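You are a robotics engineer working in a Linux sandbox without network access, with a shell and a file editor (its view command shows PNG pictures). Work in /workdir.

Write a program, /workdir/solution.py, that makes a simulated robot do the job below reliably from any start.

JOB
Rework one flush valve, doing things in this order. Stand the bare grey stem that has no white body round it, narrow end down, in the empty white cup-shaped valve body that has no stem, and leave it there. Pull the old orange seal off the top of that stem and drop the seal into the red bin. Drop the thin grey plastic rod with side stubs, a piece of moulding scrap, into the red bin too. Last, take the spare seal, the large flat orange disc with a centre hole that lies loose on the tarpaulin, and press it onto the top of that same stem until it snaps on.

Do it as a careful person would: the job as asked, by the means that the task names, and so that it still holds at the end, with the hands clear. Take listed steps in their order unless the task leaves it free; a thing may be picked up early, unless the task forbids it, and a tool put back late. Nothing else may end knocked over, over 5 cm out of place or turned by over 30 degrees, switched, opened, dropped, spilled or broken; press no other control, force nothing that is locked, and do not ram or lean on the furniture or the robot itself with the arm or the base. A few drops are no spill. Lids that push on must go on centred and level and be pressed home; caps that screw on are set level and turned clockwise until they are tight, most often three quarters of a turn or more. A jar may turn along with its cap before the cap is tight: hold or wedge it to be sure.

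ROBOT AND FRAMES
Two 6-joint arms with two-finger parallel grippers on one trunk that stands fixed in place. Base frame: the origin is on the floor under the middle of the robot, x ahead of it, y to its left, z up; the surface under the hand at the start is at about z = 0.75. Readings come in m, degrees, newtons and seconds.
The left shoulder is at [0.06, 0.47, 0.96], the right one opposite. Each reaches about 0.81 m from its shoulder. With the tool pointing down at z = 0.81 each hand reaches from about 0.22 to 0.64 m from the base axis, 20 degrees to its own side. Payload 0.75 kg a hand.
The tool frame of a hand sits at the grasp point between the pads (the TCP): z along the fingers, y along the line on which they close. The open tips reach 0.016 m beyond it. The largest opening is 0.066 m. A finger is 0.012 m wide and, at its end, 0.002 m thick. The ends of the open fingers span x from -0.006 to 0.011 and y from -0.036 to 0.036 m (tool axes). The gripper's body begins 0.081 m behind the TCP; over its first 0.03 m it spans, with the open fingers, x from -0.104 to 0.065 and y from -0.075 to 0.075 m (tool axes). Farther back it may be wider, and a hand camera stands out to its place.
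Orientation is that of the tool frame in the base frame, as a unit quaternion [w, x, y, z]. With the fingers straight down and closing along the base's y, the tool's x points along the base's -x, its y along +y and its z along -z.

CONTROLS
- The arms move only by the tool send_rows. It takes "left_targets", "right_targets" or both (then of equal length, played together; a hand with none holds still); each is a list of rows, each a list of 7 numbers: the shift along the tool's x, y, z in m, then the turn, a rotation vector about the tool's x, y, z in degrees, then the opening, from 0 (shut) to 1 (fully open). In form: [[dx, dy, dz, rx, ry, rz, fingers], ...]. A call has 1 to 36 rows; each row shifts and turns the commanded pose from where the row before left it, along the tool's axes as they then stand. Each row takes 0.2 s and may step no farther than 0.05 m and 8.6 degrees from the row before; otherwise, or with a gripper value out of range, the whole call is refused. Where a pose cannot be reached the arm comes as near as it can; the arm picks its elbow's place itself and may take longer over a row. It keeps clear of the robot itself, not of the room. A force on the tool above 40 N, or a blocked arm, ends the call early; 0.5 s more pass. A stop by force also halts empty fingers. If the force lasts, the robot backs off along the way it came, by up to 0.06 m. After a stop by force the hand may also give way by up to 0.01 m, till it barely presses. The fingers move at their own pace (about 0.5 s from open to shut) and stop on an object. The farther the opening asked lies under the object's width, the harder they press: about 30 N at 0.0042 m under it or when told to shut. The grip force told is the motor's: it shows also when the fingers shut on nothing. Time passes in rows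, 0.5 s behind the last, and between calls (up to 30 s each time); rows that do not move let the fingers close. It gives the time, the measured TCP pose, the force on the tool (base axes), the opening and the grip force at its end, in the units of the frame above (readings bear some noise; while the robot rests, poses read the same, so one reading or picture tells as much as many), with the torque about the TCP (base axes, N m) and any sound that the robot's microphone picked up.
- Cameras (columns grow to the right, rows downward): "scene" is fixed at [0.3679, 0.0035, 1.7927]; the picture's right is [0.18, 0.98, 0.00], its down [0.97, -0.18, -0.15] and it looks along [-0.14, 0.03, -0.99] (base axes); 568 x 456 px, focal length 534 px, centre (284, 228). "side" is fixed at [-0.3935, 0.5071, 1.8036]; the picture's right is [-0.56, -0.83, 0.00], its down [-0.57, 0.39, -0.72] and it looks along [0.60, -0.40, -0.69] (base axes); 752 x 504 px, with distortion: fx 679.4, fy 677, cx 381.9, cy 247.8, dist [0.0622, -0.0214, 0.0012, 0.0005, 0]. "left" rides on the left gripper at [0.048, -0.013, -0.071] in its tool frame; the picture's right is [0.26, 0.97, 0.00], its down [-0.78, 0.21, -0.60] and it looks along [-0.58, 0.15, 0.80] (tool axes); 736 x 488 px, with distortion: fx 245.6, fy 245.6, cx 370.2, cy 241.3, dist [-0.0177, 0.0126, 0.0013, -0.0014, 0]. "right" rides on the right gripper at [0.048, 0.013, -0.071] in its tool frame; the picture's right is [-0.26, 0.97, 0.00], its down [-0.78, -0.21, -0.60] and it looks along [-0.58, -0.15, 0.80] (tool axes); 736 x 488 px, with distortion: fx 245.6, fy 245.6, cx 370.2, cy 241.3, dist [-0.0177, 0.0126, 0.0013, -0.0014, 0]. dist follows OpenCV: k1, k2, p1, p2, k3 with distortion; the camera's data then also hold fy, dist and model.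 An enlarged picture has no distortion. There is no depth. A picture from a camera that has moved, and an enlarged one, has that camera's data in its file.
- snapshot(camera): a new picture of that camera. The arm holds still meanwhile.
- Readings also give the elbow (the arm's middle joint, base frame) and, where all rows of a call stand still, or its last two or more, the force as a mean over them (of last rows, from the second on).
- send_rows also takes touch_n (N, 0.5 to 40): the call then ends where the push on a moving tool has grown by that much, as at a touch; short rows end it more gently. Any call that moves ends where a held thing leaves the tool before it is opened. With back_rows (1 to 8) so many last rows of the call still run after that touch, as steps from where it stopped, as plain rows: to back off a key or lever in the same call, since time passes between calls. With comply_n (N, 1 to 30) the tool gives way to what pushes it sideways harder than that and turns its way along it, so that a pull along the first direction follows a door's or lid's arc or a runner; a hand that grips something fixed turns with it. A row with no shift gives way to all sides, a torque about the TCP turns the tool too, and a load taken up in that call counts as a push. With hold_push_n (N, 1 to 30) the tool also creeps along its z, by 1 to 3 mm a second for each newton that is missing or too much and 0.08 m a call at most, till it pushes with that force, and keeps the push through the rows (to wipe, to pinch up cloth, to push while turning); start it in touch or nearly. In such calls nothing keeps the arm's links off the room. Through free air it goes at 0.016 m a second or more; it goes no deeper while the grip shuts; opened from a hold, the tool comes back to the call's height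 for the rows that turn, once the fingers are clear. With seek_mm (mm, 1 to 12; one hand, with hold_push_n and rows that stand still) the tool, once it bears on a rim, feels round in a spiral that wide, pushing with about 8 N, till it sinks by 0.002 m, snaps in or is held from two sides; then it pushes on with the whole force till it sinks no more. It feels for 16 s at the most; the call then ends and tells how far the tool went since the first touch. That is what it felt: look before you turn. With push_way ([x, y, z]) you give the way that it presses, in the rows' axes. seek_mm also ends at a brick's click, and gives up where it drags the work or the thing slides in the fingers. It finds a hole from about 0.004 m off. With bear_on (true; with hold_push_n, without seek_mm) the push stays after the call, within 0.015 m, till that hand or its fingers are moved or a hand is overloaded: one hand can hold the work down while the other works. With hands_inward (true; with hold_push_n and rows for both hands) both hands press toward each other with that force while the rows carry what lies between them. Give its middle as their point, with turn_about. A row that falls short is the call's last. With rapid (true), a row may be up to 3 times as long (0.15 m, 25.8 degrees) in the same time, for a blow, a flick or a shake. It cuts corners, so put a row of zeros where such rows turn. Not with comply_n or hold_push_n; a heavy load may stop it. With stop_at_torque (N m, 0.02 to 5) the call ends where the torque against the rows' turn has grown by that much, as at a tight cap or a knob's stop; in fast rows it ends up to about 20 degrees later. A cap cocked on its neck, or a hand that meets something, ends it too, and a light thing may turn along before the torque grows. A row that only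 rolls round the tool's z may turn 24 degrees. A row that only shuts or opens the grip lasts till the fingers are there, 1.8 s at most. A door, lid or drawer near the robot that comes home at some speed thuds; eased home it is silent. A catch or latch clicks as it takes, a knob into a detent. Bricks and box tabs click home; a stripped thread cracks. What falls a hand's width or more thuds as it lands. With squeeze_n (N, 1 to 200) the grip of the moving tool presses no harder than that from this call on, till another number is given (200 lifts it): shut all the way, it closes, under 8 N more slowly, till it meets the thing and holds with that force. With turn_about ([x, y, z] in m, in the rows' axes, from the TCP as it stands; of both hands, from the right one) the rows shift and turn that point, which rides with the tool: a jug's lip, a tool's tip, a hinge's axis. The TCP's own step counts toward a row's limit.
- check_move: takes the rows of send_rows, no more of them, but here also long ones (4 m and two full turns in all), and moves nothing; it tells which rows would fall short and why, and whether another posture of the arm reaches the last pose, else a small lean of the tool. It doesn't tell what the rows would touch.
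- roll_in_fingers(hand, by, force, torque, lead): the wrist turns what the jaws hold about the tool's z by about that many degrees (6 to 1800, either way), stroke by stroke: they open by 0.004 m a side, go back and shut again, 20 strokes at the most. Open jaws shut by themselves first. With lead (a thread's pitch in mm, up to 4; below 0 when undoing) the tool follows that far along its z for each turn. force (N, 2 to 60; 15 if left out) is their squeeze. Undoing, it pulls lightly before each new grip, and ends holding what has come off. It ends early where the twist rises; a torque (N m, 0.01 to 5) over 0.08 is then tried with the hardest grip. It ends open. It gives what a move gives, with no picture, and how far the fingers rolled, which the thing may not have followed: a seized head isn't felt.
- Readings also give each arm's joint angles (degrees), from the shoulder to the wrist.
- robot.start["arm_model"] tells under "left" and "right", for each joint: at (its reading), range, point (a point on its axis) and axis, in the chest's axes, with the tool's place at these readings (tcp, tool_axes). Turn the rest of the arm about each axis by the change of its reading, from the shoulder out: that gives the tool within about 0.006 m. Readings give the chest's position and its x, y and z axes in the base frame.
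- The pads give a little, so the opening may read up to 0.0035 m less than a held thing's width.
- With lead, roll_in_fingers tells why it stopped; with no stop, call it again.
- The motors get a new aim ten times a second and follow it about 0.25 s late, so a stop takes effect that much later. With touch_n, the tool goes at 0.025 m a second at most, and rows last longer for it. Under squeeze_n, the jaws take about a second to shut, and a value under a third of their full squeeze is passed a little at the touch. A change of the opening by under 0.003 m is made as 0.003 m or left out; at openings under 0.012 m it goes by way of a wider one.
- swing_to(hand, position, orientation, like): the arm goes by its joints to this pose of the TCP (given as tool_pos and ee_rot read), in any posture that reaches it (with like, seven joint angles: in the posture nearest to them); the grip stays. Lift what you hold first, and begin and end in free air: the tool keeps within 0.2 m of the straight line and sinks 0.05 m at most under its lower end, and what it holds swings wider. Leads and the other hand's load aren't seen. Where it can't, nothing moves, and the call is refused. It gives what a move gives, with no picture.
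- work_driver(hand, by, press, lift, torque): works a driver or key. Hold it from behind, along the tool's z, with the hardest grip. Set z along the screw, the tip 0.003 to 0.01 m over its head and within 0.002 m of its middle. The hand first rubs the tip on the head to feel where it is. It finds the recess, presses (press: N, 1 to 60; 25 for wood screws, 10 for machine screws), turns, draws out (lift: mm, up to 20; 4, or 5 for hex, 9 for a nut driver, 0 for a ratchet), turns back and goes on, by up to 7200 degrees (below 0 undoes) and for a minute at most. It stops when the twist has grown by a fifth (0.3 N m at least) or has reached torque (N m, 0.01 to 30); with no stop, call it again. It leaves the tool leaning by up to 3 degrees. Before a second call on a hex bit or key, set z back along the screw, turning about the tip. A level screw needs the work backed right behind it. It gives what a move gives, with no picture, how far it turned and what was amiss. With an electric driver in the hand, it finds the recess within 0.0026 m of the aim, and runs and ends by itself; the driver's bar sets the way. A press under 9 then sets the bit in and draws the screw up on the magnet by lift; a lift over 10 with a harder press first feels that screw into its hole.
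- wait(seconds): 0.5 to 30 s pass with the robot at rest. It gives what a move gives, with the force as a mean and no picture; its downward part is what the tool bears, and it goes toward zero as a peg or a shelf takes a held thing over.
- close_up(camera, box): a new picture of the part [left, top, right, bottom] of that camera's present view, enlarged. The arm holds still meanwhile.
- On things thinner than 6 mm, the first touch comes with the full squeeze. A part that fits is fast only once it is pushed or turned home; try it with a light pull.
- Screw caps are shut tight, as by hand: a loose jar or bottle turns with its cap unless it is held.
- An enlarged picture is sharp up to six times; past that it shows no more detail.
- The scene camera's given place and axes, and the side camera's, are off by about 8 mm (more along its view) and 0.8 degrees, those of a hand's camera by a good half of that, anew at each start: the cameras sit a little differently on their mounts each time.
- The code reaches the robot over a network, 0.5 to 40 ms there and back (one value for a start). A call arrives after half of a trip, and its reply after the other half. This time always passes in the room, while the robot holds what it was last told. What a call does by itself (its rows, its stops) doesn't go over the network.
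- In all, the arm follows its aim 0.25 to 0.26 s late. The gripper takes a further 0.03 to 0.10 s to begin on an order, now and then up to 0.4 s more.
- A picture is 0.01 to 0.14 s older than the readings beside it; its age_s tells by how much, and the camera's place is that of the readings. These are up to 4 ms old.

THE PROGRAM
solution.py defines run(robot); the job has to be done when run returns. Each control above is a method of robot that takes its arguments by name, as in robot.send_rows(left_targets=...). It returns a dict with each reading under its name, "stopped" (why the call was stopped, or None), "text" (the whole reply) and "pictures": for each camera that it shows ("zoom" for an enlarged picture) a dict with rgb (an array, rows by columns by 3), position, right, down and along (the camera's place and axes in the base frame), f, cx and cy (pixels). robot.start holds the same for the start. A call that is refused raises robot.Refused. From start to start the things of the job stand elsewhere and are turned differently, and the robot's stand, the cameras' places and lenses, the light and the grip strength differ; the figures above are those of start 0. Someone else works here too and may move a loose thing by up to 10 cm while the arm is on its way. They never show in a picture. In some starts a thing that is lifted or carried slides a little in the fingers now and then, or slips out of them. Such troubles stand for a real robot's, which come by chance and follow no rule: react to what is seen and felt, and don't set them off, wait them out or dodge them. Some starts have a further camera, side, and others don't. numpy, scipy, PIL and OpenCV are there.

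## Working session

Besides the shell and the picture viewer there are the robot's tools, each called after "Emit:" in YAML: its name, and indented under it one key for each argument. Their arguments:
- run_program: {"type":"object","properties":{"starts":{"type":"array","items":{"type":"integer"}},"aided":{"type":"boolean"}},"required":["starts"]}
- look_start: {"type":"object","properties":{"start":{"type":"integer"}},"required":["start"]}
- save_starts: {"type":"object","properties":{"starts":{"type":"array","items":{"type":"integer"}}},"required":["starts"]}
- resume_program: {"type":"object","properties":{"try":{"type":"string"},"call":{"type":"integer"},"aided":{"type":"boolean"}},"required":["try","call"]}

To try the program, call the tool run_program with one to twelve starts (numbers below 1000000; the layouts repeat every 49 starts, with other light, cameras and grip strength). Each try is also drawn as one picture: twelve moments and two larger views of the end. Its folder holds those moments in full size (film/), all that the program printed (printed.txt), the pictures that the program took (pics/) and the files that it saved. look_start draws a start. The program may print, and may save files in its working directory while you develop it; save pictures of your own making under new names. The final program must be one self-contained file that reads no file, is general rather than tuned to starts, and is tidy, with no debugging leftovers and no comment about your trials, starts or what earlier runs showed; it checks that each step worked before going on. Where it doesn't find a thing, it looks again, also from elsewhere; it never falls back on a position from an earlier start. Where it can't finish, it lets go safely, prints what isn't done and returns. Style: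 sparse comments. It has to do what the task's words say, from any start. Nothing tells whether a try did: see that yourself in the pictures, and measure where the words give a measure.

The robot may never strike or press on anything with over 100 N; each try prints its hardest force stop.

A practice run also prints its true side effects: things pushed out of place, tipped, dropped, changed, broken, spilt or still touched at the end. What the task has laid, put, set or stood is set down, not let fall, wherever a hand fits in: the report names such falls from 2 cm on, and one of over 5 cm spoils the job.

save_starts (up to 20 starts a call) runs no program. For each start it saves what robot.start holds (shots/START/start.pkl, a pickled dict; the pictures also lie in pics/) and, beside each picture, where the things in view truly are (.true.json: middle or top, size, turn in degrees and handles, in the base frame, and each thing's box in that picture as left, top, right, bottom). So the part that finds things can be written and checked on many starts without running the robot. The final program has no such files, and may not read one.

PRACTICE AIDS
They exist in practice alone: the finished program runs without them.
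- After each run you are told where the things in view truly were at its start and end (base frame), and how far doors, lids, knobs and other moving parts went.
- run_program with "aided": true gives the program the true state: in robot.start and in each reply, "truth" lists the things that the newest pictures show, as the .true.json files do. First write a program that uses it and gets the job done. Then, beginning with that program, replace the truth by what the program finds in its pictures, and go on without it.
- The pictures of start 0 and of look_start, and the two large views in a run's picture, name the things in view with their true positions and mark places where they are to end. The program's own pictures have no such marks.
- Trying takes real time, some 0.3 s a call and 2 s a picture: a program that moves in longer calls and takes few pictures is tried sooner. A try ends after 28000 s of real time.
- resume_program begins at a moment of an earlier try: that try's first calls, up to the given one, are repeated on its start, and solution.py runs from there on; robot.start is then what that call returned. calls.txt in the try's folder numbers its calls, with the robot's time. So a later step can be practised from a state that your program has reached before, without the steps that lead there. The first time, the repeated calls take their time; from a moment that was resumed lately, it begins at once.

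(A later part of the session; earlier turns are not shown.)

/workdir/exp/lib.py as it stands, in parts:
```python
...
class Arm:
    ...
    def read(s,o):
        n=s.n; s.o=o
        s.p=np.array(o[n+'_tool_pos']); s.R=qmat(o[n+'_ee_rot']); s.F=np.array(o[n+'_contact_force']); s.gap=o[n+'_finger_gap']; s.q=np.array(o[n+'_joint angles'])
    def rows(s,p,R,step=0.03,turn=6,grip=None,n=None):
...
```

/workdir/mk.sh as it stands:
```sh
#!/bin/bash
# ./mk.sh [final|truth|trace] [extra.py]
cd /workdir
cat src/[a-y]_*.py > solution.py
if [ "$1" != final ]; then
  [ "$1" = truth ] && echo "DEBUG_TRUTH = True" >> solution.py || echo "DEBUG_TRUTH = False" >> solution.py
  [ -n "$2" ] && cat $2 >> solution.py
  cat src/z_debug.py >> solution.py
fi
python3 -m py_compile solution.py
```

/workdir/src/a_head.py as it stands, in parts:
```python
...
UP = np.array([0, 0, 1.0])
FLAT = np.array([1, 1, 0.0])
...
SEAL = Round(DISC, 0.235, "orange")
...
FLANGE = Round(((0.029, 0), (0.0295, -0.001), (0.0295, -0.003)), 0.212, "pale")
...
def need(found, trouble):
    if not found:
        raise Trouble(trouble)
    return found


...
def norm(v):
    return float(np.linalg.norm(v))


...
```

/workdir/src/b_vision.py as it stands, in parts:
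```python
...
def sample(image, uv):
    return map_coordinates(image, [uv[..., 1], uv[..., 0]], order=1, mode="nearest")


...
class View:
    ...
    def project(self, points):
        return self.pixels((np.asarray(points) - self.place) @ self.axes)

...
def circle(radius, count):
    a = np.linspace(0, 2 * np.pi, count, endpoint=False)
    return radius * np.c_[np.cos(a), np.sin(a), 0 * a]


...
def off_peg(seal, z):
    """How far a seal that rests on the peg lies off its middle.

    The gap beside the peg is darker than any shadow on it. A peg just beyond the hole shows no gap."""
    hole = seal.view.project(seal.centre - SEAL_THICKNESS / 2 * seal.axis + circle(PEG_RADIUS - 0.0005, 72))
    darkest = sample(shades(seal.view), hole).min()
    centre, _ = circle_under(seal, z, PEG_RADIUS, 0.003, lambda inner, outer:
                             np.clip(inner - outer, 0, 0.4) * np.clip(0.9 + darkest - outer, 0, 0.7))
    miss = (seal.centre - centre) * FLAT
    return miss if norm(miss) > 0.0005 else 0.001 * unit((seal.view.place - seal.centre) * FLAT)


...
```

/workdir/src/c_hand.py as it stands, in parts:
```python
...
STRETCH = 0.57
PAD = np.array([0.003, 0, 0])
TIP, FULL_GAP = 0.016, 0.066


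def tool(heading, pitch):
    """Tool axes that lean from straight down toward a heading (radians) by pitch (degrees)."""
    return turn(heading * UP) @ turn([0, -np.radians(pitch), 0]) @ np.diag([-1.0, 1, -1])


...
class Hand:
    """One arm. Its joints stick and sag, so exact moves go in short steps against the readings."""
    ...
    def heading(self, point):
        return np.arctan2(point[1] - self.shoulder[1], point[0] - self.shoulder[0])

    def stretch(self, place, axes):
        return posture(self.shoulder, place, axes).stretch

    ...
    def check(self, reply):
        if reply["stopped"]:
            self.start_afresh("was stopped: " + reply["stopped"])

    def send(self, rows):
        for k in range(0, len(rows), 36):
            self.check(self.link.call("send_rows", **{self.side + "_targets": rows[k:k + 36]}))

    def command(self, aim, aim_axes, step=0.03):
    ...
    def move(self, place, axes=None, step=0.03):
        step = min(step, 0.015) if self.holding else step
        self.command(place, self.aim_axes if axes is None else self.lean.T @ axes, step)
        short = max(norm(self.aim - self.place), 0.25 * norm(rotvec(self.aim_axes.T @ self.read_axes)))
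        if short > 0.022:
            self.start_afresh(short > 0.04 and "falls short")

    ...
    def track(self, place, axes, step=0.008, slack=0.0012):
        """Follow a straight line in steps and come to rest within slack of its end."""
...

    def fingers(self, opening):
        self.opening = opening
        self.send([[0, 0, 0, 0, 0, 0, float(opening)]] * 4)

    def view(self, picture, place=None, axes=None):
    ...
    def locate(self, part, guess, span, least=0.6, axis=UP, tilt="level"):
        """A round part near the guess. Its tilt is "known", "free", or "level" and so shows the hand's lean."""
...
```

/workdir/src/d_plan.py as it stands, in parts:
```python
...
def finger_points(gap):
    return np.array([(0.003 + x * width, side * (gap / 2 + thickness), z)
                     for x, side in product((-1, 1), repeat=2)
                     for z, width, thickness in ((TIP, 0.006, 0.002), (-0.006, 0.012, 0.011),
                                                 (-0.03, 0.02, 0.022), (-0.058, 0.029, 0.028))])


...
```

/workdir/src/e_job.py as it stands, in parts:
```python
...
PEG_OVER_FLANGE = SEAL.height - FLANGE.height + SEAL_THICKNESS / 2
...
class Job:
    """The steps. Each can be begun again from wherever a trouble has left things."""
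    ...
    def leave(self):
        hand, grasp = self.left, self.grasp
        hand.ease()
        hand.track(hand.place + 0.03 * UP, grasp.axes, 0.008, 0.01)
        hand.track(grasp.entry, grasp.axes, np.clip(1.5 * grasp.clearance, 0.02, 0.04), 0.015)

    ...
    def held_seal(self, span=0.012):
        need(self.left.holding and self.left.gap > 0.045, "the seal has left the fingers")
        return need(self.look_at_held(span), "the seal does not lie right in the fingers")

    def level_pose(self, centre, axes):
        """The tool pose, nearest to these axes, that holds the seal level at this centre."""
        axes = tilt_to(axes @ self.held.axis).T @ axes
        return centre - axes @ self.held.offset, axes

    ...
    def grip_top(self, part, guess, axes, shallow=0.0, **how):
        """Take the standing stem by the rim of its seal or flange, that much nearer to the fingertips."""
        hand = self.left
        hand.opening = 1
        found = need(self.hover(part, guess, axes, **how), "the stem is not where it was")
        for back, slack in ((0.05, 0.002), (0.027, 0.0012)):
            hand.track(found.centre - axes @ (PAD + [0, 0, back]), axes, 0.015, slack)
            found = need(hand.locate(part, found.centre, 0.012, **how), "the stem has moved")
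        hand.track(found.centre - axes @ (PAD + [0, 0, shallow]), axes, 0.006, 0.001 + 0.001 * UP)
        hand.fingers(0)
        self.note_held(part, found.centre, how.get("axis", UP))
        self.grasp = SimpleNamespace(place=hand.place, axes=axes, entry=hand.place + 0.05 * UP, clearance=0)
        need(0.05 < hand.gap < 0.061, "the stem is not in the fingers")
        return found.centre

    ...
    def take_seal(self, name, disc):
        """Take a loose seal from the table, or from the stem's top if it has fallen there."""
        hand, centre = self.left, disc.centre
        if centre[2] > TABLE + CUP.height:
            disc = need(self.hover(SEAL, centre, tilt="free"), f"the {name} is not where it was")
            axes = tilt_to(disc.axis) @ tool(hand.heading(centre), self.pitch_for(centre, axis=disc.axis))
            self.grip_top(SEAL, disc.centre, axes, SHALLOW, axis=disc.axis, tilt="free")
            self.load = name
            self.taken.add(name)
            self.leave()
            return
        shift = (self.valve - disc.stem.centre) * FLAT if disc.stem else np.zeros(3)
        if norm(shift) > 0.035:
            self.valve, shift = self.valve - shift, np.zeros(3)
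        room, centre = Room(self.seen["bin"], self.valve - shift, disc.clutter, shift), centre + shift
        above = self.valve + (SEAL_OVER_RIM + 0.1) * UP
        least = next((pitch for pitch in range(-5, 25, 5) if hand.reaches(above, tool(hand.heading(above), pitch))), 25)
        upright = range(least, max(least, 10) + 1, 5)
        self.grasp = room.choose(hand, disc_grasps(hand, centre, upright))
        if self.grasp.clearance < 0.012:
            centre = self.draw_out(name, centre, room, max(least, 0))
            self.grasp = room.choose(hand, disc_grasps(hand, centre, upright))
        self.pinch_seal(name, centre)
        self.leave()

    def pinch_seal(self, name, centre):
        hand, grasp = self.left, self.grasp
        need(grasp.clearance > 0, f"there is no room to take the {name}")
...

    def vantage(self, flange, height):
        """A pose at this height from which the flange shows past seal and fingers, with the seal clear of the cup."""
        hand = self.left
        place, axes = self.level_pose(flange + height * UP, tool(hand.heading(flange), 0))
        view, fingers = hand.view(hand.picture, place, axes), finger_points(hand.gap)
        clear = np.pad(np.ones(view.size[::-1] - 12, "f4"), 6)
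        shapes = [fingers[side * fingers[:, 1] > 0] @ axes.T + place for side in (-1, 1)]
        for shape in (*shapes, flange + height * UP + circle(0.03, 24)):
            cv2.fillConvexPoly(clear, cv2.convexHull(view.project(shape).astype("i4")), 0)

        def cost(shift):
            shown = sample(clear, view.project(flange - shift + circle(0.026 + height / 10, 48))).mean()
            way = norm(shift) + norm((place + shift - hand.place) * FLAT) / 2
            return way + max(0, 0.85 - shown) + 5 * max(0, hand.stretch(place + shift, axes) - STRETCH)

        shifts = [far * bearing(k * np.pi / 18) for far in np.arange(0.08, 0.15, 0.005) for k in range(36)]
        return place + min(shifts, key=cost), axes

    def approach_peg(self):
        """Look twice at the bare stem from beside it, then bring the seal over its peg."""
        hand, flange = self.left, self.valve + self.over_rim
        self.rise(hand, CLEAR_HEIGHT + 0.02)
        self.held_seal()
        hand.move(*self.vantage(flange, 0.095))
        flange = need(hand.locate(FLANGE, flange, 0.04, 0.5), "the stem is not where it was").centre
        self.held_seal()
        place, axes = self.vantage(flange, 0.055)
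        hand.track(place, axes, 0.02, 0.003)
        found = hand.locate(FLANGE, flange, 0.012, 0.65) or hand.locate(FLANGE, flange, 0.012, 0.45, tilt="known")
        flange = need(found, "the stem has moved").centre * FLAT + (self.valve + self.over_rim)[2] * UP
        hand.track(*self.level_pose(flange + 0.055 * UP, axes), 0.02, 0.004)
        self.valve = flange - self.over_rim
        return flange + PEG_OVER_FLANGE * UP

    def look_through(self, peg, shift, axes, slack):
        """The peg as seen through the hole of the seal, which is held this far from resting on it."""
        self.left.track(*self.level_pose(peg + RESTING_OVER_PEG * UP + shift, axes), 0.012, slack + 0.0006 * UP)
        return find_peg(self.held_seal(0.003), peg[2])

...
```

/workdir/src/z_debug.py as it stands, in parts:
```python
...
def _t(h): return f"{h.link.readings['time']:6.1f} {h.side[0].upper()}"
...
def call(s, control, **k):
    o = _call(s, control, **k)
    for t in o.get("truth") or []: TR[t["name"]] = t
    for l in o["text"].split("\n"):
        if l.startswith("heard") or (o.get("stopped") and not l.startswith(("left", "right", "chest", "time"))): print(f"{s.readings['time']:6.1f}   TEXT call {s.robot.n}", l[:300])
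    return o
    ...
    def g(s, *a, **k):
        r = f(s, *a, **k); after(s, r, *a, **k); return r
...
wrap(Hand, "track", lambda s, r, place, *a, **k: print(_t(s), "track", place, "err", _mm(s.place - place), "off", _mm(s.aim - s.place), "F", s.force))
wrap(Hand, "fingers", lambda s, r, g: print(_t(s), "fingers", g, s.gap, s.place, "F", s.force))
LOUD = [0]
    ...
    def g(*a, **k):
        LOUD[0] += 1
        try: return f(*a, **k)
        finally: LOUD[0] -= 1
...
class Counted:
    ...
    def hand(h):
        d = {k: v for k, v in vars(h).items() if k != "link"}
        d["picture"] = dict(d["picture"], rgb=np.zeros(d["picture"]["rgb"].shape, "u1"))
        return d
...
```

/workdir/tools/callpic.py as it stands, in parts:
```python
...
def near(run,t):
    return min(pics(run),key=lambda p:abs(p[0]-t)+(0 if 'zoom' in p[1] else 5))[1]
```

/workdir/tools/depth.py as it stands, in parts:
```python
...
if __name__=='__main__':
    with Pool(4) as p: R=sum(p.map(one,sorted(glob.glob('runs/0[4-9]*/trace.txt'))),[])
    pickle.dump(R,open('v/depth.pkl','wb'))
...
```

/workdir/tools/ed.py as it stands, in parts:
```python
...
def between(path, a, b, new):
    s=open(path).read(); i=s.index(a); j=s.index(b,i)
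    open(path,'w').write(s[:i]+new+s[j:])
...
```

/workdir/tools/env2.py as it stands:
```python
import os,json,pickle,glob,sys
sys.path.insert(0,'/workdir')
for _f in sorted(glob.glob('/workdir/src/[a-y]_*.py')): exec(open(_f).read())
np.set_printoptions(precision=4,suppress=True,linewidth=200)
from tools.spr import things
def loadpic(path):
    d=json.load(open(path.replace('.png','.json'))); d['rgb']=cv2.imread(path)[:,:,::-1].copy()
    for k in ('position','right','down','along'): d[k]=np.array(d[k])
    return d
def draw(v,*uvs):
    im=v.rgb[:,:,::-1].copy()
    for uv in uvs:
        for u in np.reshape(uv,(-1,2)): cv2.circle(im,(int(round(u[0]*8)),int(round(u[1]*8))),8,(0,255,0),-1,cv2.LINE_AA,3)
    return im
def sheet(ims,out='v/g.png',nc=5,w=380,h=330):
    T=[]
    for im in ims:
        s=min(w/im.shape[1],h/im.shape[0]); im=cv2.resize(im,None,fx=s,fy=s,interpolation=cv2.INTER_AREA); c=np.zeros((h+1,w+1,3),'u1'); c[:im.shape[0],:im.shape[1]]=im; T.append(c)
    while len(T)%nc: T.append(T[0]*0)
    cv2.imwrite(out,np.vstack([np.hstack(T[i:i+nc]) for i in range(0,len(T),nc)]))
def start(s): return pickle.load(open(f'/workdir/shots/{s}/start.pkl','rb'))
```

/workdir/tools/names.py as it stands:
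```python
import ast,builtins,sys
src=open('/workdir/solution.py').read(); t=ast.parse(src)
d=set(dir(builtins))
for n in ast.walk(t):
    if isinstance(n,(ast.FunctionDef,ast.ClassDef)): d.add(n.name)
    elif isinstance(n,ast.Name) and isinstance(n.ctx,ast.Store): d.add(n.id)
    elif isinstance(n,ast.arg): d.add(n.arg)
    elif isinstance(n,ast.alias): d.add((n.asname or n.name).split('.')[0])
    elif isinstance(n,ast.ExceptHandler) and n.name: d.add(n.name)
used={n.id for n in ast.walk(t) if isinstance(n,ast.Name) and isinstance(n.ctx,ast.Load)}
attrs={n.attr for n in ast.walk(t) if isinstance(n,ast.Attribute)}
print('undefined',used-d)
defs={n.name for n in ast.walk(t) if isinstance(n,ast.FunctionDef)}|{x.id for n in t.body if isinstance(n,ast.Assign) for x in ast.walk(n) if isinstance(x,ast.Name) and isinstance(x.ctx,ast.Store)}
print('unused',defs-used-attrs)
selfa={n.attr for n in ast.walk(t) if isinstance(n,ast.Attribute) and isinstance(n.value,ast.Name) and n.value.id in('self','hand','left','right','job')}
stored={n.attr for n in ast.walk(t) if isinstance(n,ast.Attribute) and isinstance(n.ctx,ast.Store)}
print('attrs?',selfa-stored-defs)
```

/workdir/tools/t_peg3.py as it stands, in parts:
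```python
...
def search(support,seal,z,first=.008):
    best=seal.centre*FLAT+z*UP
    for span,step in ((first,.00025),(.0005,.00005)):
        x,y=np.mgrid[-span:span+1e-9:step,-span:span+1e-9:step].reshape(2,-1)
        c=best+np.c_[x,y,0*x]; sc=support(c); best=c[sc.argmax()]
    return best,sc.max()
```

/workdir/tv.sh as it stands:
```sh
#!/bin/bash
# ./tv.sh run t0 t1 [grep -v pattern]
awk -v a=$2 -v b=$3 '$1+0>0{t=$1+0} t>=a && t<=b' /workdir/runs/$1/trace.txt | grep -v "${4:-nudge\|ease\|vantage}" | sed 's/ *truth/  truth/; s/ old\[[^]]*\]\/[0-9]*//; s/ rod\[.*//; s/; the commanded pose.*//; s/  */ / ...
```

```bash
cd /workdir && python3 - <<'E'
import multiprocessing
exec(open('tools/depth.py').read().replace("with Pool(4) as p: R=sum(p.map(one,","if 1: R=sum(list(map(one,").replace("'runs/0[4-9]*/trace.txt'))),[])","'runs/0[4-9]*/trace.txt')))),[])"))
E
```

```text
0 042_start1071 ('ok', 0) 0.056 [-1.9, 0.1, 16.0] 11 1.0 16.5 17.4 0.91
1 045_start1133 ('ok', 0) 0.0565 [6.4, 0.1, 15.6] -24 -0.0 17.1 17.1 0.78
2 045_start1161 ('ok', 0) 0.0563 [3.3, -0.0, 16.4] -24 0.3 16.4 16.7 0.87
3 065_start1202 ('ok', 0) 0.056 [-1.5, 0.1, 15.6] 6 1.2 15.5 16.7 0.94
4 045_start1150 ('ok', 0) 0.0556 [1.9, 0.1, 16.6] -20 0.9 15.7 16.6 0.88
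5 043_start1080 ('ok', 0) 0.0558 [-0.0, 0.3, 15.8] 10 -0.4 16.5 16.2 0.91
6 045_start1154 ('ok', 0) 0.0556 [5.0, -0.0, 15.6] -19 0.5 16.1 16.5 0.88
7 076_start1234 ('ok', 0) 0.0562 [-1.2, 0.0, 15.8] 6 0.3 16.1 16.4 0.93
8 072_start1213 ('ok', 0) 0.0565 [5.6, 0.0, 15.5] -13 -0.4 16.3 15.9 0.9
9 074_start1235 ('ok', 0) 0.0562 [5.6, 0.1, 15.4] -9 -0.8 16.2 15.5 0.98
10 064_start1187 ('ok', 0) 0.0566 [0.0, 0.2, 15.6] 5 -0.3 16.1 15.8 0.91
11 076_start1200 ('ok', 0) 0.0562 [5.9, 0.0, 15.4] -9 -0.6 16.1 15.5 0.94
12 076_start1245 ('FELL', 19) 0.056 [5.4, 0.1, 15.5] -9 -0.3 16.0 15.7 0.95
28 064_start1199 ('FELL', 16) 0.0561 [3.8, 0.1, 15.4] -3 0.1 15.3 15.5 0.9
49 074_start1231 ('FELL', 18) 0.0559 [-0.5, 0.2, 15.1] 2 0.0 15.1 15.2 0.92
56 074_start1241 ('FELL', 15) 0.0559 [4.2, 0.2, 15.0] -4 0.0 15.0 15.1 0.9
64 064_start1199 ('FELL', 25) 0.0558 [1.3, 0.2, 14.8] 6 -0.0 14.9 14.9 0.89
82 045_start1161 ('FELL', 21) 0.056 [0.7, 0.0, 14.2] 2 -0.2 14.3 14.2 0.92
86 [14.6  15.2  16.25] [-2.275  0.95   6.275]
```

```bash
cd /workdir && python3 - <<'E'
from tools.ed import *
sub(H,'''    def send(self, rows):
        for k in range(0, len(rows), 36):
            self.check(self.link.call("send_rows", **{self.side + "_targets": rows[k:k + 36]}))
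''','''    def send(self, rows, **options):
        for k in range(0, len(rows), 36):
            self.check(self.link.call("send_rows", **{self.side + "_targets": rows[k:k + 36]}, **options))
''')
sub(H,'''    def fingers(self, opening):
        self.opening = opening
        self.send([[0, 0, 0, 0, 0, 0, float(opening)]] * 4)
''','''    def fingers(self, opening, squeeze=FULL_SQUEEZE):
        self.opening = opening
        self.send([[0, 0, 0, 0, 0, 0, float(opening)]] * 4, squeeze_n=squeeze)
''')
sub(H,'''TIP, FULL_GAP = 0.016, 0.066
''','''TIP, FULL_GAP = 0.016, 0.066
LIGHT_SQUEEZE, FULL_SQUEEZE = 7, 200
''')
sub(J,'''        self.pinch_seal(name, centre)
        self.leave()
''','''        self.pinch_seal(name, centre)
        # A hard squeeze on the rounded rim would send a slipping seal rolling away.
        hand.fingers(0, LIGHT_SQUEEZE)
        self.leave()
''')
sub(J,'''        self.valve = flange - self.over_rim
        return flange + PEG''','''        hand.fingers(0)
        self.valve = flange - self.over_rim
        return flange + PEG''')
sub(Z,'''lambda s, r, g: print(_t(s), "fingers", g, s.gap, s.place, "F", s.force))''','''lambda s, r, g, *a: print(_t(s), "fingers", g if not a else "light", s.gap, s.place, "F", s.force, "G", s.link.readings[s.side + "_grasp_force"]))''')
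E
grep "== bin_sprue" runs/076_start1245/trace.txt; ./mk.sh trace runs/076_start1245/state_bin_sprue.txt; ./tv.sh 076_start1204 340 700 "nudge\|ease\|track\|locate SEAL" | cut -c1-100 | awk '/bear/{printf "\n"} {gsub(/free.*off/,""); printf "%s |", $0}' | cut -c1-220 | tail -22
```

```text
== bin_sprue done at call 245, 239 s
 349.5 L vantage [69.3 40. 95. ] | 352.6 L locate FLANGE [0.344 0.2244 0.9647] d [-7.3 1. -0. ] n [-1. -1.] fit 0.82 | 352.6 L vantage [68.9 57.9 55. ] | 355.6 L locate FLANGE [0.3452 0.2245 0.9655] d [1.2 0.2 0.8] n [ 0
 380.8 L bear at [ 0.7 -0.4 -1.5]  [ -0.7 2.5 -17.7] | miss [ 0.2 -0.5 0. ] | peg [-3.1 1.8 -7.9] | peg [-0. -1. -7.] |
 400.8 L bear at [ 0.4 -0.7 -0.1]  [ -1.4 1.9 -19.3] | miss [ 0.1 -0.7 0. ] | peg [-2.2 1.5 -9.2] | peg [ 0. -0. -7.] |
 414.3 L bear at [-0.3 -0.4 0. ]  [ -0.1 3.7 -14.4] | miss [ 0.1 -0.5 0. ] | peg [-3.4 0.8 -8.4] | peg [-0.5 0. -5.9] |
 429.5 L bear at [-0. -1. 0.5]  [ -1.2 2.1 -14.5] | miss [ 0.6 -0.3 0. ] | peg [-4. 0.2 -9.6] | peg [-0.2 -0.6 -8.1] |
 450.3 L bear at [-0.1 -0.7 -0.3]  [ 0.9 3.3 -21.8] | miss [ 0.1 -0.5 0. ] | peg [-2.5 1.3 -7.5] | peg None |
 466.9 L bear at [ 0.3 -0.5 -0. ]  [ -0.3 2.5 -19.7] | miss [ 0.2 -0.6 0. ] | peg [-2. 0.5 -7.6] | peg None |
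 481.2 L bear at [-0.8 -0.1 0.2]  [ -0.4 4. -12.9] | miss [ 0.2 -0.7 0. ] | peg [-3. 1.7 -9.3] | peg None |
 499.3 L bear at [-0.3 -1. -0.1]  [ 1. 2.7 -25.9] | miss [-0.9 0.4 0. ] | peg [-0.7 -1. -7.1] | peg [-4.7 2. -8.4] | peg [-3.3 1.3 -8.5] | peg None |
 518.7 L bear at [ 0.9 -0.4 -0.2]  [ 1.3 2.6 -21.3] | miss [ 0.2 -0.5 0. ] | peg [-3.4 1.3 -9.1] | peg [-0.1 -2. -7.3] |
 538.8 L bear at [-0.5 -1.1 -0. ]  [ 1. 3.7 -20. ] | miss [ 0.2 -0.6 0. ] | peg [-3. 0.7 -8.1] | peg None |
 556.7 L bear at [ 0.8 -2.3 -0.1]  [ 1.3 2.7 -18.4] | miss [ 0.1 -1.3 0. ] | peg [-3.6 1.3 -9.1] | peg None |
 571.7 L bear at [ 0.8 -1.2 0.2]  [ 0.2 3.2 -16.9] | miss [ 0.3 -0.5 0. ] | peg [-3.6 0.9 -9.1] | peg None |
 586.9 L bear at [ 0.3 -0.5 -0.4]  [ 0.1 2.3 -20.9] | miss [ 0.3 -0.5 0. ] | peg [-3.5 2. -8. ] | peg None |
 598.3 L bear at [ 0.7 -0.2 0.5]  [ 0. 2.1 -14.8] | miss [ 0.4 -0.8 0. ] | peg [-4.5 2.5 -8.2] | peg None |
 611.9 L bear at [-0.4 0.4 -0.1]  [ -0.4 1.9 -18.6] | miss [-0.9 0.4 0. ] | peg [-2.6 1.8 -8.9] | peg [-0.4 -1. -9.9] |
 632.7 L bear at [ 1.3 -1.5 -3.2]  [ 0.3 2.7 -20.5] | sunk | 635.6 TEXT call 823 heard: snap | 637.9 L fingers 1 0.0658 [0.3486 0.2205 0.9986] F [-6.2 4.9 -0.7] | 641.8 L let go | 643.8 L locate CUP [0.3476 0.2269 0.8712
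```

```bash
cd /workdir && python3 - <<E
from tools.env2 import *
from tools.callpic import pics,near
r='076_start1204'
T=[float(l.split()[0]) for l in open(f'runs/{r}/trace.txt') if ' bear ' in l and float(l.split()[0])>360]
ims=[]
for t in T:
    im=cv2.imread(near(r,t)); h,w=im.shape[:2]
    im=im[int(h*.36):int(h*.70),int(w*.39):int(w*.62)]
    ims.append(im)
sheet(ims,'v/g.png',nc=8,w=200,h=200)
E
./tv.sh 076_start1204 450 482 "nudge" | cut -c1-125
```

```text
 450.3 L bear at [-0.1 -0.7 -0.3] free 4 F [ 4.4 -4.8 16.2] off [ 0.9 3.3 -21.8]
 450.3 L locate SEAL [0.3466 0.2227 0.9903] d [0. 0. 0.] n [-0.2 0.2] fit 0.88
 miss [ 0.1 -0.5 0. ]
 451.1 L ease [0.3471 0.2235 1.0053] F [-10.4 7.8 -3.3]
 452.5 L track [0.3509 0.2203 1.0111] err [-0.6 0.2 -0.8] off [ 2.9 0.9 -14.1] F [-11.7 10.4 -6.3]
 452.5 L locate SEAL [0.3495 0.2216 0.9955] d [-0. -0. -0.] n [ 0.3 -0.3] fit 0.87
 peg [-2.5 1.3 -7.5]
 462.3 L track [0.3472 0.2229 1.0091] err [0.1 0.4 0.5] off [ -0.1 2.2 -12.2] F [-0.9 1.6 -1.4]
 462.3 L locate SEAL [0.3466 0.2243 0.9948] d [ 0. 0. -0.] n [-0.1 0.3] fit 0.90
 peg None
 466.9 L bear at [ 0.3 -0.5 -0. ] free 4 F [ 5.5 -4.4 12.3] off [ -0.3 2.5 -19.7]
 466.9 L locate SEAL [0.3468 0.2235 0.9903] d [0. 0. 0.] n [-0.1 0.1] fit 0.88
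 miss [ 0.2 -0.6 0. ]
 467.6 L ease [0.3466 0.2233 1.0053] F [-6.7 5.7 -3.9]
 469.1 L track [0.3508 0.2206 1.0111] err [-0.7 0.5 -0.7] off [ 1.6 0.1 -13.9] F [-8. 8.5 -2.8]
 469.1 L locate SEAL [0.3494 0.2223 0.9956] d [-0. -0. 0.] n [-0. -0.5] fit 0.87
 peg [-2. 0.5 -7.6]
 475.9 L track [0.3475 0.223 1.0091] err [-0.2 0. -0.2] off [-0.2 1.2 -2.5] F [ 6.1 -5.4 -2.6]
 475.9 L locate SEAL [0.3466 0.2241 0.9941] d [ 0. 0. -0.] n [ 0.1 -0.1] fit 0.88
 peg None
 481.2 L bear at [-0.8 -0.1 0.2] free 4 F [ 10.2 -11.3 10.4] off [ -0.4 4. -12.9]
 481.2 L locate SEAL [0.3462 0.2238 0.9905] d [ 0. 0. -0.] n [-0.6 0.7] fit 0.90
 miss [ 0.2 -0.7 0. ]
 482.0 L ease [0.3463 0.2233 1.0055] F [ 2.1 -3. -3. ]
```

Emit:
resume_program:
  try: "076_start1245"
  call: 245

```text
start 1245: the program ran to its end; ended at 1143 s after 1010 calls; force stops 0; side effects: spare seal was dropped, not set down; picture: runs/077_start1245/film.png
truly, at the start (base frame, m): pull-out valve stem middle [0.48, 0.03, 0.869], turned -90.0 degrees; take-apart flush valve middle [0.4, 0.17, 0.809], turned -90.0 degrees; orange seal middle [0.48, 0.03, 0.985], turned -90.0 degrees; reject bin middle [0.37, -0.22, 0.812], turned 0.0 degrees; plastic sprue middle [0.378, 0.019, 0.753], turned -91.0 degrees; spare seal middle [0.55, 0.15, 0.752], turned -90.0 degrees; rubber washer middle [0.557, -0.186, 0.778], turned 122.0 degrees; rubber washer middle [0.577, -0.163, 0.79], turned 25.0 degrees; rubber washer middle [0.564, -0.192, 0.778], turned 87.0 degrees; rubber washer middle [0.588, -0.155, 0.789], turned 144.0 degrees
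truly, at the end (base frame, m): pull-out valve stem middle [0.365, 0.143, 0.869], turned -85.0 degrees; take-apart flush valve middle [0.365, 0.143, 0.809], turned -97.0 degrees; orange seal middle [0.389, -0.219, 0.756], turned -111.0 degrees; reject bin middle [0.37, -0.22, 0.813], turned 0.0 degrees; plastic sprue middle [0.392, -0.203, 0.761], turned -64.0 degrees; finished flush valve middle [0.478, 0.577, 0.809], turned -170.0 degrees; valve stem middle [0.473, 0.571, 0.807], slid to 0.0015 (shut 0.0, open -0.032); valve base middle [0.532, 0.647, 0.837], turned -170.0 degrees
truly, parts that move: valve stem slides from 0 (shut) to -32 (open) mm: 1.5 at the start, -7.3 to 1.5 on the way, 1.5 at the end
mmanded pose is now the measured one.
Trouble: the left arm was stopped: stopped in row 2 (left hand): the held thing left the tool; the commanded pose is now the measured one.
Trouble: the valve had to be slid away from the spare first.
Trouble: the spare seal was upside down.
Trouble: the stem has moved.
Trouble: the left arm was stopped: stopped in row 5 (left hand): the held thing left the tool; the commanded pose is now the measured one.
Trouble: the spare seal was upside down.
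Trouble: the stem has moved.
Trouble: the left arm was stopped: stopped in row 2 (left hand): the held thing left the tool; the commanded pose is now the measured one.
Trouble: the stem has moved.
Trouble: the left arm was stopped: stopped in row 12 (left hand): the held thing left the tool; the commanded pose is now the measured one.
Not done: pressing the spare seal on.
Not done: pressing the spare seal on.
```

```bash
cd /workdir && ./tv.sh 077_start1245 260 1150 "nudge\|ease\|vantage\|track\|locate SPARE\|peg\|miss\|recovered\|grasp" | cut -c1-118 | head -90
```

```text
 265.5 L bear at [ 1.8 -0.6 0.6] free 5.1 F [ 2.4 -0.2 11.9] off [ -4.1 10.8 -28.6]
 270.7 L fingers 0 0.056 [0.5505 0.1423 0.7664] F [ 9.9 -5.7 -0.9] G 33.2
 272.0 L fingers light 0.0563 [0.5492 0.1424 0.7664] F [-5.3 3.7 0.2] G 8.2
 286.6 L locate SEAL [0.5221 0.3282 1.0724] d [1. 0.5 0.1] n [-1.3 1.3] fit 0.95
 288.9 L locate FLANGE [0.398 0.1654 0.9653] d [-4.8 -0.9 2.4] n [-0.8 -2.1] fit 0.96
 288.9 L locate SEAL [0.4442 0.2385 1.0622] d [-0. 0.1 0.1] n [1.8 4. ] fit 0.96
 294.7 L locate FLANGE NONE [0.398 0.1654 0.9653]
 294.7 L locate FLANGE NONE [0.398 0.1654 0.9653]
Trouble: the stem has moved.
 296.3 L locate SEAL [0.3421 0.2622 1.0553] d [ 0.8 -0.7 -1.5] n [-1.8 1.2] fit 0.93
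 316.4 L bear at [ 1.6 -0.9 0.4] free 5.5 F [12.9 -7.8 10.3] off [ -4.3 11.8 -24.7]
 320.1 L fingers 1.0 0.0661 [0.5502 0.1428 0.7664] F [-3.5 2.3 0.5] G 0.1
 336.6 L glance spare[0.5569 0.15 0.752 ]
 363.1 L bear at [0.8 0.5 0.6] free 5.5 F [-11.5 8.6 11.1] off [ -3.7 8.9 -29.8]
 369.0 L fingers 0 0.0558 [0.5491 0.1437 0.7663] F [-14.5 10.8 0.4] G 33.0
 370.3 L fingers light 0.0563 [0.5497 0.1432 0.7681] F [0.1 0.9 1. ] G 8.8
 380.0 TEXT call 393 heard: thud
 380.0 TEXT call 393 stopped in row 4 (left hand): the held thing left the tool
Trouble: the left arm was stopped: stopped in row 4 (left hand): the held thing left the tool
 381.5 L fingers 1 0.0661 [0.551 0.2289 0.9205] F [-9.2 3.2 -2.9] G 0.0
 381.5 L locate SEAL NONE [0.5514 0.2307 0.9043]
 385.8 L let go
 394.0 L fingers 1 0.0661 [0.5174 0.248 1.0574] F [ 8.4 -4.2 -3.3] G 0.0
 397.0 L glance spare[0.556 0.2165 0.752 ]
 424.5 L bear at [0. 0.9 0.3] free 4.9 F [-19. 11.5 11.2] off [ -2.9 -1.6 -11.3]
 430.4 L fingers 0 0.0562 [0.5557 0.2055 0.769 ] F [-10.1 6. 1.1] G 33.3
 431.7 L fingers light 0.0567 [0.5558 0.2054 0.7692] F [-14. 7.7 1.7] G 8.2
 445.2 L locate SEAL [0.494 0.2992 1.0616] d [ 0.9 -1.2 3.1] n [-1.3 0.3] fit 0.97
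 447.2 L locate FLANGE [0.3974 0.167 0.9634] d [-5.4 0.7 0.4] n [-1.3 -1.2] fit 0.89
 447.2 L locate SEAL [0.4649 0.2206 1.0631] d [ 0. -0. 0.1] n [0.7 1.4] fit 0.94
 452.9 TEXT call 474 heard: thud
 452.9 TEXT call 474 stopped in row 2 (left hand): the held thing left the tool
Trouble: the left arm was stopped: stopped in row 2 (left hand): the held thing left the tool
 454.5 L fingers 1 0.0661 [0.3856 0.2524 1.0431] F [-3. 1.9 -1.4] G 0.1
 454.5 L locate SEAL NONE [0.3845 0.2535 1.028 ]
 458.2 L let go
 459.5 L fingers 1 0.0661 [0.3864 0.252 1.0788] F [-10.9 6.1 -8.3] G 0.0
 460.6 L glance spare[0.3916 0.2459 0.752 ]
 462.7 L locate FLANGE [0.4 0.1693 0.9629] d [-2.8 2.9 0. ] n [0.7 1.9] fit 0.70
 462.7 L locate CUP [0.4002 0.1705 0.8709] d [0.1 1.2 1.9] n [0. 0.] fit 0.57
 464.7 L locate FLANGE [0.4018 0.1676 0.9635] d [ 1.8 -1.6 0.5] n [ 0.9 -1. ] fit 0.82
 469.3 L locate FLANGE [0.4016 0.1677 0.9637] d [-0.2 0.1 0.2] n [ 0.5 -0.4] fit 0.82
 473.8 L locate FLANGE [0.4015 0.1682 0.9633] d [-0.2 0.4 -0.4] n [0.3 0.6] fit 0.78
 478.6 L fingers 0 0.0574 [0.4033 0.167 0.9705] F [-3.2 1.5 5. ] G 32.7
 491.1 L bear at [ 0.8 -1.1 0.3] free 4 F [ 9.1 -9.7 11.5] off [-4.7 1.3 -3.6]
 491.1 L locate FLANGE [0.3628 0.1365 0.9633] d [ 0.1 0.7 -0.3] n [-0.6 -0.2] fit 0.54
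 493.6 L fingers 1 0.0661 [0.362 0.1366 0.9705] F [-2.5 4.5 -3.6] G 0.0
 493.6 L locate FLANGE [0.3639 0.1367 0.9634] d [ 3.5 -1.7 0.4] n [0. 0.] fit 0.56
 495.3 L locate FLANGE [0.3645 0.1368 0.9635] d [0.6 0.2 0.1] n [0. 0.] fit 0.56
 496.3 L locate FLANGE [0.364 0.1368 0.9633] d [-0.5 0. -0.1] n [0. 0.] fit 0.54
 501.7 L locate FLANGE [0.3646 0.1369 0.9635] d [0.6 0. 0.2] n [0. 0.] fit 0.59
 505.6 L let go
 507.5 L locate FLANGE [0.3618 0.1403 0.9622] d [ 0. 3.2 -1.2] n [-2.5 1.9] fit 0.65
 507.5 L locate CUP [0.3616 0.1427 0.8689] d [-0.2 2.3 0.7] n [0. 0.] fit 0.60
Trouble: the valve had to be slid away from the spare first.
 509.5 L fingers 1 0.0661 [0.3568 0.1425 1.0794] F [-9.8 10.4 -7.6] G 0.0
 515.8 L glance spare[0.3878 0.2731 0.752 ]
 541.6 L bear at [-1.4 1. -0.1] free 6.2 F [-14.7 9. 13.5] off [-0.6 1.8 -8.5]
 545.3 L fingers 0 0.0562 [0.3918 0.2612 0.7661] F [-3.5 1.8 0.5] G 32.8
 546.6 L fingers light 0.0565 [0.3921 0.2612 0.7662] F [-3.5 2.8 -0.4] G 8.0
 559.3 L locate SEAL [0.3925 0.2588 1.0681] d [-2.4 -1.4 -0.2] n [-0.7 0.2] fit 0.93
 565.2 L locate FLANGE [0.3613 0.1357 0.964 ] d [-0.5 -4.6 1.9] n [-0.7 -1.4] fit 0.88
 565.2 L locate SEAL [0.4232 0.1921 1.061 ] d [-0. -0.2 0. ] n [0.1 1.6] fit 0.94
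 571.1 L locate FLANGE NONE [0.3613 0.1357 0.964 ]
 571.1 L locate FLANGE [0.3652 0.1325 0.9617] d [ 3.9 -3.3 -2.3] n [0. 0.] fit 0.47
 577.9 L fingers 0 0.0562 [0.3675 0.1275 1.0322] F [-12. 12.2 -8.3] G 31.6
 583.9 L locate SEAL [0.3689 0.1316 0.994 ] d [ 0. -0. -0.1] n [0. 0.] fit 0.92
 586.5 L locate SEAL [0.3658 0.1352 0.9938] d [-0. -0. 0.] n [ 0.3 -0.3] fit 0.93
 588.3 L locate SEAL [0.3634 0.1372 0.9943] d [-0. 0. -0.] n [ 0.2 -0.1] fit 0.92
 596.0 L bear at [-0.4 0.3 -4.1] free 4 F [ 10.6 -12.4 10.7] off [-1.5 2.2 -2.5]
 596.0 L locate SEAL [0.3628 0.1368 0.985 ] d [-0. 0. 0.1] n [-0.8 1.1] fit 0.92
 sunk
 sunk
 608.4 L locate SEAL [0.3635 0.1368 0.9849] d [ 0. -0.1 0.7] n [0.9 1.2] fit 0.91
 sunk
 610.0 L fingers 1 0.0661 [0.3672 0.1336 0.9909] F [-2.9 1.7 1.2] G 0.2
 610.0 L locate SEAL [0.3636 0.1366 0.9843] d [-0.6 -0.8 7.8] n [0. 0.] fit 0.66
 612.5 L locate SEAL [0.3636 0.1366 0.9838] d [-0.1 0. -0.5] n [0. 0.] fit 0.68
 616.7 L let go
 621.4 L locate SEAL [0.3638 0.1375 0.9779] d [-1.4 5.1 -7.2] n [2.6 0.1] fit 1.00
 624.1 L locate SEAL [0.3617 0.1384 0.979 ] d [-2.1 0.9 1. ] n [-1.3 -0.4] fit 0.92
 626.0 L locate SEAL [0.3617 0.139 0.9791] d [-0. 0.6 0.1] n [0.3 0.4] fit 1.00
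 630.5 L fingers 0 0.056 [0.3659 0.1435 0.9839] F [13.8 -7.9 3.3] G 33.2
 659.2 L bear at [-1.6 0.7 -7.1] free 5.1 F [-15.8 5.8 11.3] off [-2. 2.1 -9.7]
 675.8 L fingers 1.0 0.0653 [0.4944 0.2446 0.7615] F [3.4 3.8 2. ] G 0.0
Trouble: the spare seal was upside down.
 689.2 L fingers 1 0.0659 [0.4978 0.2136 1.0426] F [ 0. -0.5 -7.6] G 0.0
 692.6 L glance spare[0.5054 0.2407 0.752 ]
 712.9 L bear at [-1.1 0.6 0.5] free 5.1 F [-13.6 6.3 10.9] off [-0.1 1.8 -9. ]
 717.4 L fingers 0 0.056 [0.5039 0.2434 0.7668] F [-6. 2.1 0.5] G 32.8
```

View /workdir/v/g.png

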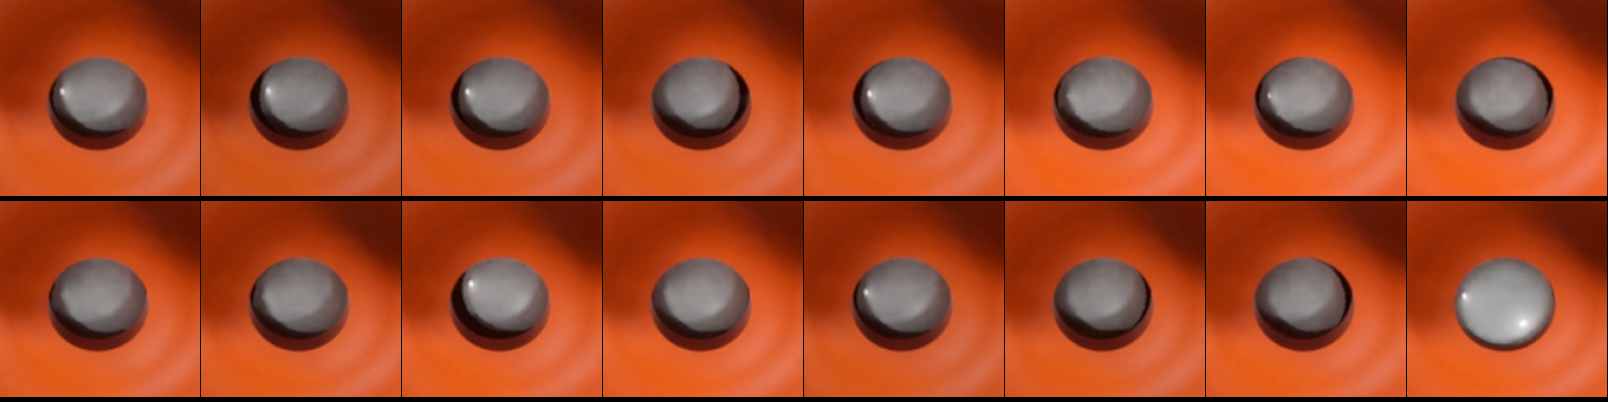

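```bash
cd /workdir && cat > tools/land2.py <<'E'
import glob,re,sys,numpy as np
np.set_printoptions(precision=1,suppress=True,linewidth=200)
def vec(l,key=''):
    m=re.search(re.escape(key)+r' ?\[([^\]]*)\]',l); return np.array(m.group(1).split(),float)
rel=[]
for f in sorted(sum((glob.glob(f'/workdir/runs/{p}*/trace.txt') for p in sys.argv[1:]),[])):
    L=open(f).read().split('\n'); i=[k for k,l in enumerate(L) if '== bin_sprue' in l]
    L=L[i[0]:] if i else L
    fl=[];seal=None;peg=None;out=[];landed=False;first=None;prior=None
    for k,l in enumerate(L):
        if 'locate FLANGE [' in l and not out:
            c=vec(l,'FLANGE')*1e3; fl.append(c)
            if prior is None: prior=c-vec(l,' d')
        if 'locate SEAL [' in l:
            seal=vec(l,'SEAL')*1e3
            if landed and peg is not None:
                sunk='sunk' in L[k+1]; h=np.arctan2(seal[1]-470,seal[0]-60)-0.265
                d=(seal-peg)[:2]; r=np.array([d@[np.cos(h),np.sin(h)],d@[-np.sin(h),np.cos(h)]])
                m=vec(L[k+1],'miss')[:2] if 'miss' in L[k+1] else np.zeros(2); m=np.array([m@[np.cos(h),np.sin(h)],m@[-np.sin(h),np.cos(h)]])
                rel.append((f.split('/')[-2],sunk,r,m,len(out))); out.append(r)
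                if first is None: first=np.r_[peg[:2],seal[2]-(2.25 if not sunk else -1.5)-24.75]
            landed=False
        if l.strip().startswith('peg ['): peg=seal+vec(l,'peg')
        if ' bear ' in l and peg is not None: landed=True
    if first is not None and __name__=='__main__': print(f.split('/')[-2],'prior',prior-first,*[c-first for c in fl[:2]])
if __name__=='__main__':
    print('sunk',*[r[2] for r in rel if r[1]])
    for r in rel:
        if not r[1]: print(r[0][-4:],r[4],r[2],'est',r[3],end=' | ')
E
python3 tools/land2.py 075 076
```

```text
075_start1236 prior [ 4.8 -0.6  1. ] [-2.7  1.9  1.9] [-1.5  1.8  3.6]
076_start1200 prior [ 3.8 -0.3 -0.1] [-1.2 -3.5  1.2] [-0.4 -2.2  1.2]
076_start1204 prior [4.3 0.4 1.5] [-3.   1.4  1.5] [-1.8  1.5  2.3]
076_start1218 prior [ 1.8 -2.1 -0.6] [-5.3 -1.   1.1] [-3.6 -0.8  1.3]
076_start1231 prior [ 5.9 -2.9  2.5] [ 3.6 -5.   2.4] [ 5.  -5.6  3.2]
076_start1234 prior [ 4.6 -1.2  2.9] [0.8 0.7 1.5] [ 1.2 -0.8  2.2]
076_start1241 prior [ 3.9 -1.6  0.8] [-1.2 -2.5  2.6] [-1.8 -0.5  2.7]
076_start1242 prior [ 4.4 -1.8  0.9] [ 5.7 -7.4  3.3] [ 4.2 -6.4  1.8]
076_start1243 prior [ 3.3 -3.9  0.3] [-2.3 -0.1 -0.6] [2.8 1.3 1.9]
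076_start1244 prior [ 3.6 -0.4  0.2] [-0.2 -6.6  0.6] [ 0.3 -5.2  1.5]
076_start1246 prior [ 4.2 -2.2  0.5] [-0.3 -2.5  3.1] [ 1.  -2.2  1.2]
076_start1247 prior [4.2 0.8 0.3] [ 0.5 -6.9  1.9] [ 0.6 -5.2  2.4]
sunk [1.1 0.6] [1.8 0.8] [0.6 0.5] [ 0.9 -0.5] [-0.2  0.1] [-0.1 -0. ] [ 1.4 -0.1] [1.5 0.9] [0.8 1. ] [0.7 0.7] [ 2.1 -0.8] [0.9 1.9]
1236 0 [1.8 0.2] est [-0.5 -1.3] | 1204 0 [0.9 0.5] est [ 0.5 -0.1] | 1204 1 [0.7 0.1] est [ 0.6 -0.3] | 1204 2 [-0.1 -0.3] est [ 0.5 -0.2] | 1204 3 [ 0.4 -0.3] est [0.6 0.3] | 1204 4 [-0.3 -0.4] est [ 0.5 -0.2] | 1204 5 [-0.6  0.2] est [ 0.6 -0.2] | 1204 6 [-1.5 -0.4] est [ 0.7 -0.2] | 1204 7 [-0.9 -0.4] est [-0.8 -0.5] | 1204 8 [-0.2  1. ] est [ 0.5 -0.1] | 1204 9 [-0.8 -0.4] est [ 0.6 -0.2] | 1204 10 [ 1.  -0.1] est [ 1.1 -0.6] | 1204 11 [0.1 0.4] est [ 0.6 -0. ] | 1204 12 [-0.8  0.4] est [ 0.6 -0. ] | 1204 13 [-1.   0.8] est [ 0.9 -0.1] | 1204 14 [-2.1  0.1] est [-0.8 -0.5] | 1231 0 [-0.1  0.8] est [0.6 0.1] | 1234 0 [ 0.  -0.1] est [-0.5 -1.1] | 1241 0 [1.  0.1] est [-0.2 -0.9] | 1242 0 [1.2 0.7] est [ 0.8 -0.2] | 1242 1 [0.3 0.5] est [-0.3 -1. ] | 1244 0 [ 0.6 -0.3] est [ 0.3 -0.9] | 1244 1 [1.1 0.7] est [1.3 0.7] | 1247 0 [ 1.9 -0.2] est [ 0.3 -1.3] | 
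```

```bash
cd /workdir && cp old/src_074b/c_hand.py src/c_hand.py && python3 - <<'E'
from tools.ed import *
sub(J,'''        # A hard squeeze on the rounded rim would send a slipping seal rolling away.
        hand.fingers(0, LIGHT_SQUEEZE)
''','')
between(J,"    def vantage(","    def look_through(",'''    def vantage(self, flange):
        """A pose from which the flange shows past seal and fingers, with the seal clear of the cup."""
        hand, over = self.left, flange + 0.08 * UP
        place, axes = self.level_pose(over, tool(hand.heading(flange), 0))
        view, fingers = hand.view(hand.picture, place, axes), finger_points(hand.gap)
        clear = np.pad(np.ones(view.size[::-1] - 12, "f4"), 6)
        shapes = [fingers[side * fingers[:, 1] > 0] @ axes.T + place for side in (-1, 1)]
        for shape in (*shapes, over + circle(0.03, 24)):
            cv2.fillConvexPoly(clear, cv2.convexHull(view.project(shape).astype("i4")), 0)

        def cost(shift):
            shown = sample(clear, view.project(flange - shift + circle(0.035, 48))).mean()
            way = norm((place + shift - hand.place) * FLAT)
            return way + max(0, 0.85 - shown) + 5 * max(0, hand.stretch(place + shift, axes) - STRETCH)

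        return place + min(circle(0.08, 36), key=cost), axes

    def approach_peg(self):
        """See that the bare stem still stands where it did, and bring the seal over its peg."""
        hand, flange = self.left, self.valve + self.over_rim
        self.held_seal()
        place, axes = self.vantage(flange)
        hand.move(place, axes)
        found = hand.locate(FLANGE, flange, 0.04, 0.5) or hand.locate(FLANGE, flange, 0.02, 0.4, tilt="known")
        shift = (need(found, "the stem is not where it was").centre - flange) * FLAT
        flange = flange + shift * (0.5 if norm(shift) < 0.015 else 1)
        self.valve = flange - self.over_rim
        self.held_seal()
        hand.track(*self.level_pose(flange + 0.055 * UP, axes), 0.02, 0.004)
        return flange + PEG_OVER_FLANGE * UP

''')
sub(V,"miss if norm(miss) > 0.0005 else","miss if norm(miss) > 0.00075 else")
E
./mk.sh trace; python3 tools/names.py; python3 - <<'E'
import re,pickle,zlib,base64,glob
exec(open('/workdir/tools/env2.py').read())
for r in ('076_start1245','074_start1241','074_start1236','074_start1200','076_start1247','076_start1242'):
    g={}; exec(open(f'/workdir/runs/{r}/state_bin_sprue.txt').read(),g)
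    d=pickle.loads(zlib.decompress(base64.b64decode(g['RESUME'][2])))
    job=Job.__new__(Job); link=SimpleNamespace(readings=dict(d.pop('readings')))
    h=Hand.__new__(Hand); vars(h).update(d['left'],link=link); d['left']=h; vars(job).update(d)
    link.readings['left_finger_gap']=0.056; out=[]
    fl=job.valve+job.over_rim
    for pitch in (0,10):
      for off in ((.15,0,0),(.1,.12,0),(.1,-.1,0)):
        link.readings['left_tool_pos']=fl+off
        ax=tool(0,pitch); job.held=SimpleNamespace(part=SEAL,offset=np.array([0.003,0,0.0145]),axis=ax.T@UP)
        p,a=job.vantage(fl); sh=p+a@job.held.offset-fl
        view=h.view(h.picture,p,a); fingers=finger_points(.056); clear=np.pad(np.ones(view.size[::-1]-12,'f4'),6)
        for shape in [fingers[s*fingers[:,1]>0]@a.T+p for s in(-1,1)]+[fl+sh+circle(.03,24)]: cv2.fillConvexPoly(clear,cv2.convexHull(view.project(shape).astype('i4')),0)
        out.append(f"({sh[0]*1e3:.0f},{sh[1]*1e3:.0f}) {sample(clear,view.project(fl+circle(.0295,48))).mean():.2f} {h.stretch(p,a):.3f}")
    print(r[-4:],fl[:2].round(2),*out,sep=' | ')
E
```

```text
undefined {'RESUME'}
unused {'__getattr__'}
attrs? set()
1245 | [0.4  0.17] | (61,51) 0.88 0.564 | (61,51) 0.88 0.564 | (-40,-69) 0.92 0.567 | (51,61) 0.88 0.520 | (51,61) 0.88 0.520 | (-27,-75) 1.00 0.545
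1241 | [0.45 0.21] | (40,69) 1.00 0.562 | (40,69) 1.00 0.562 | (40,69) 1.00 0.562 | (40,69) 1.00 0.530 | (40,69) 1.00 0.530 | (0,-80) 1.00 0.568
1236 | [0.35 0.21] | (61,51) 1.00 0.507 | (61,51) 1.00 0.507 | (-14,-79) 1.00 0.529 | (40,69) 1.00 0.455 | (40,69) 1.00 0.455 | (-27,-75) 1.00 0.489
1200 | [0.41 0.27] | (51,61) 1.00 0.518 | (51,61) 1.00 0.518 | (14,-79) 1.00 0.546 | (40,69) 1.00 0.477 | (40,69) 1.00 0.477 | (0,-80) 1.00 0.505
1247 | [0.36 0.27] | (51,61) 1.00 0.482 | (51,61) 1.00 0.482 | (0,-80) 1.00 0.506 | (40,69) 1.00 0.442 | (40,69) 1.00 0.442 | (-14,-79) 1.00 0.467
1242 | [0.4  0.18] | (51,61) 1.00 0.550 | (51,61) 1.00 0.550 | (-27,-75) 1.00 0.573 | (40,69) 1.00 0.506 | (40,69) 1.00 0.506 | (-27,-75) 1.00 0.541
```

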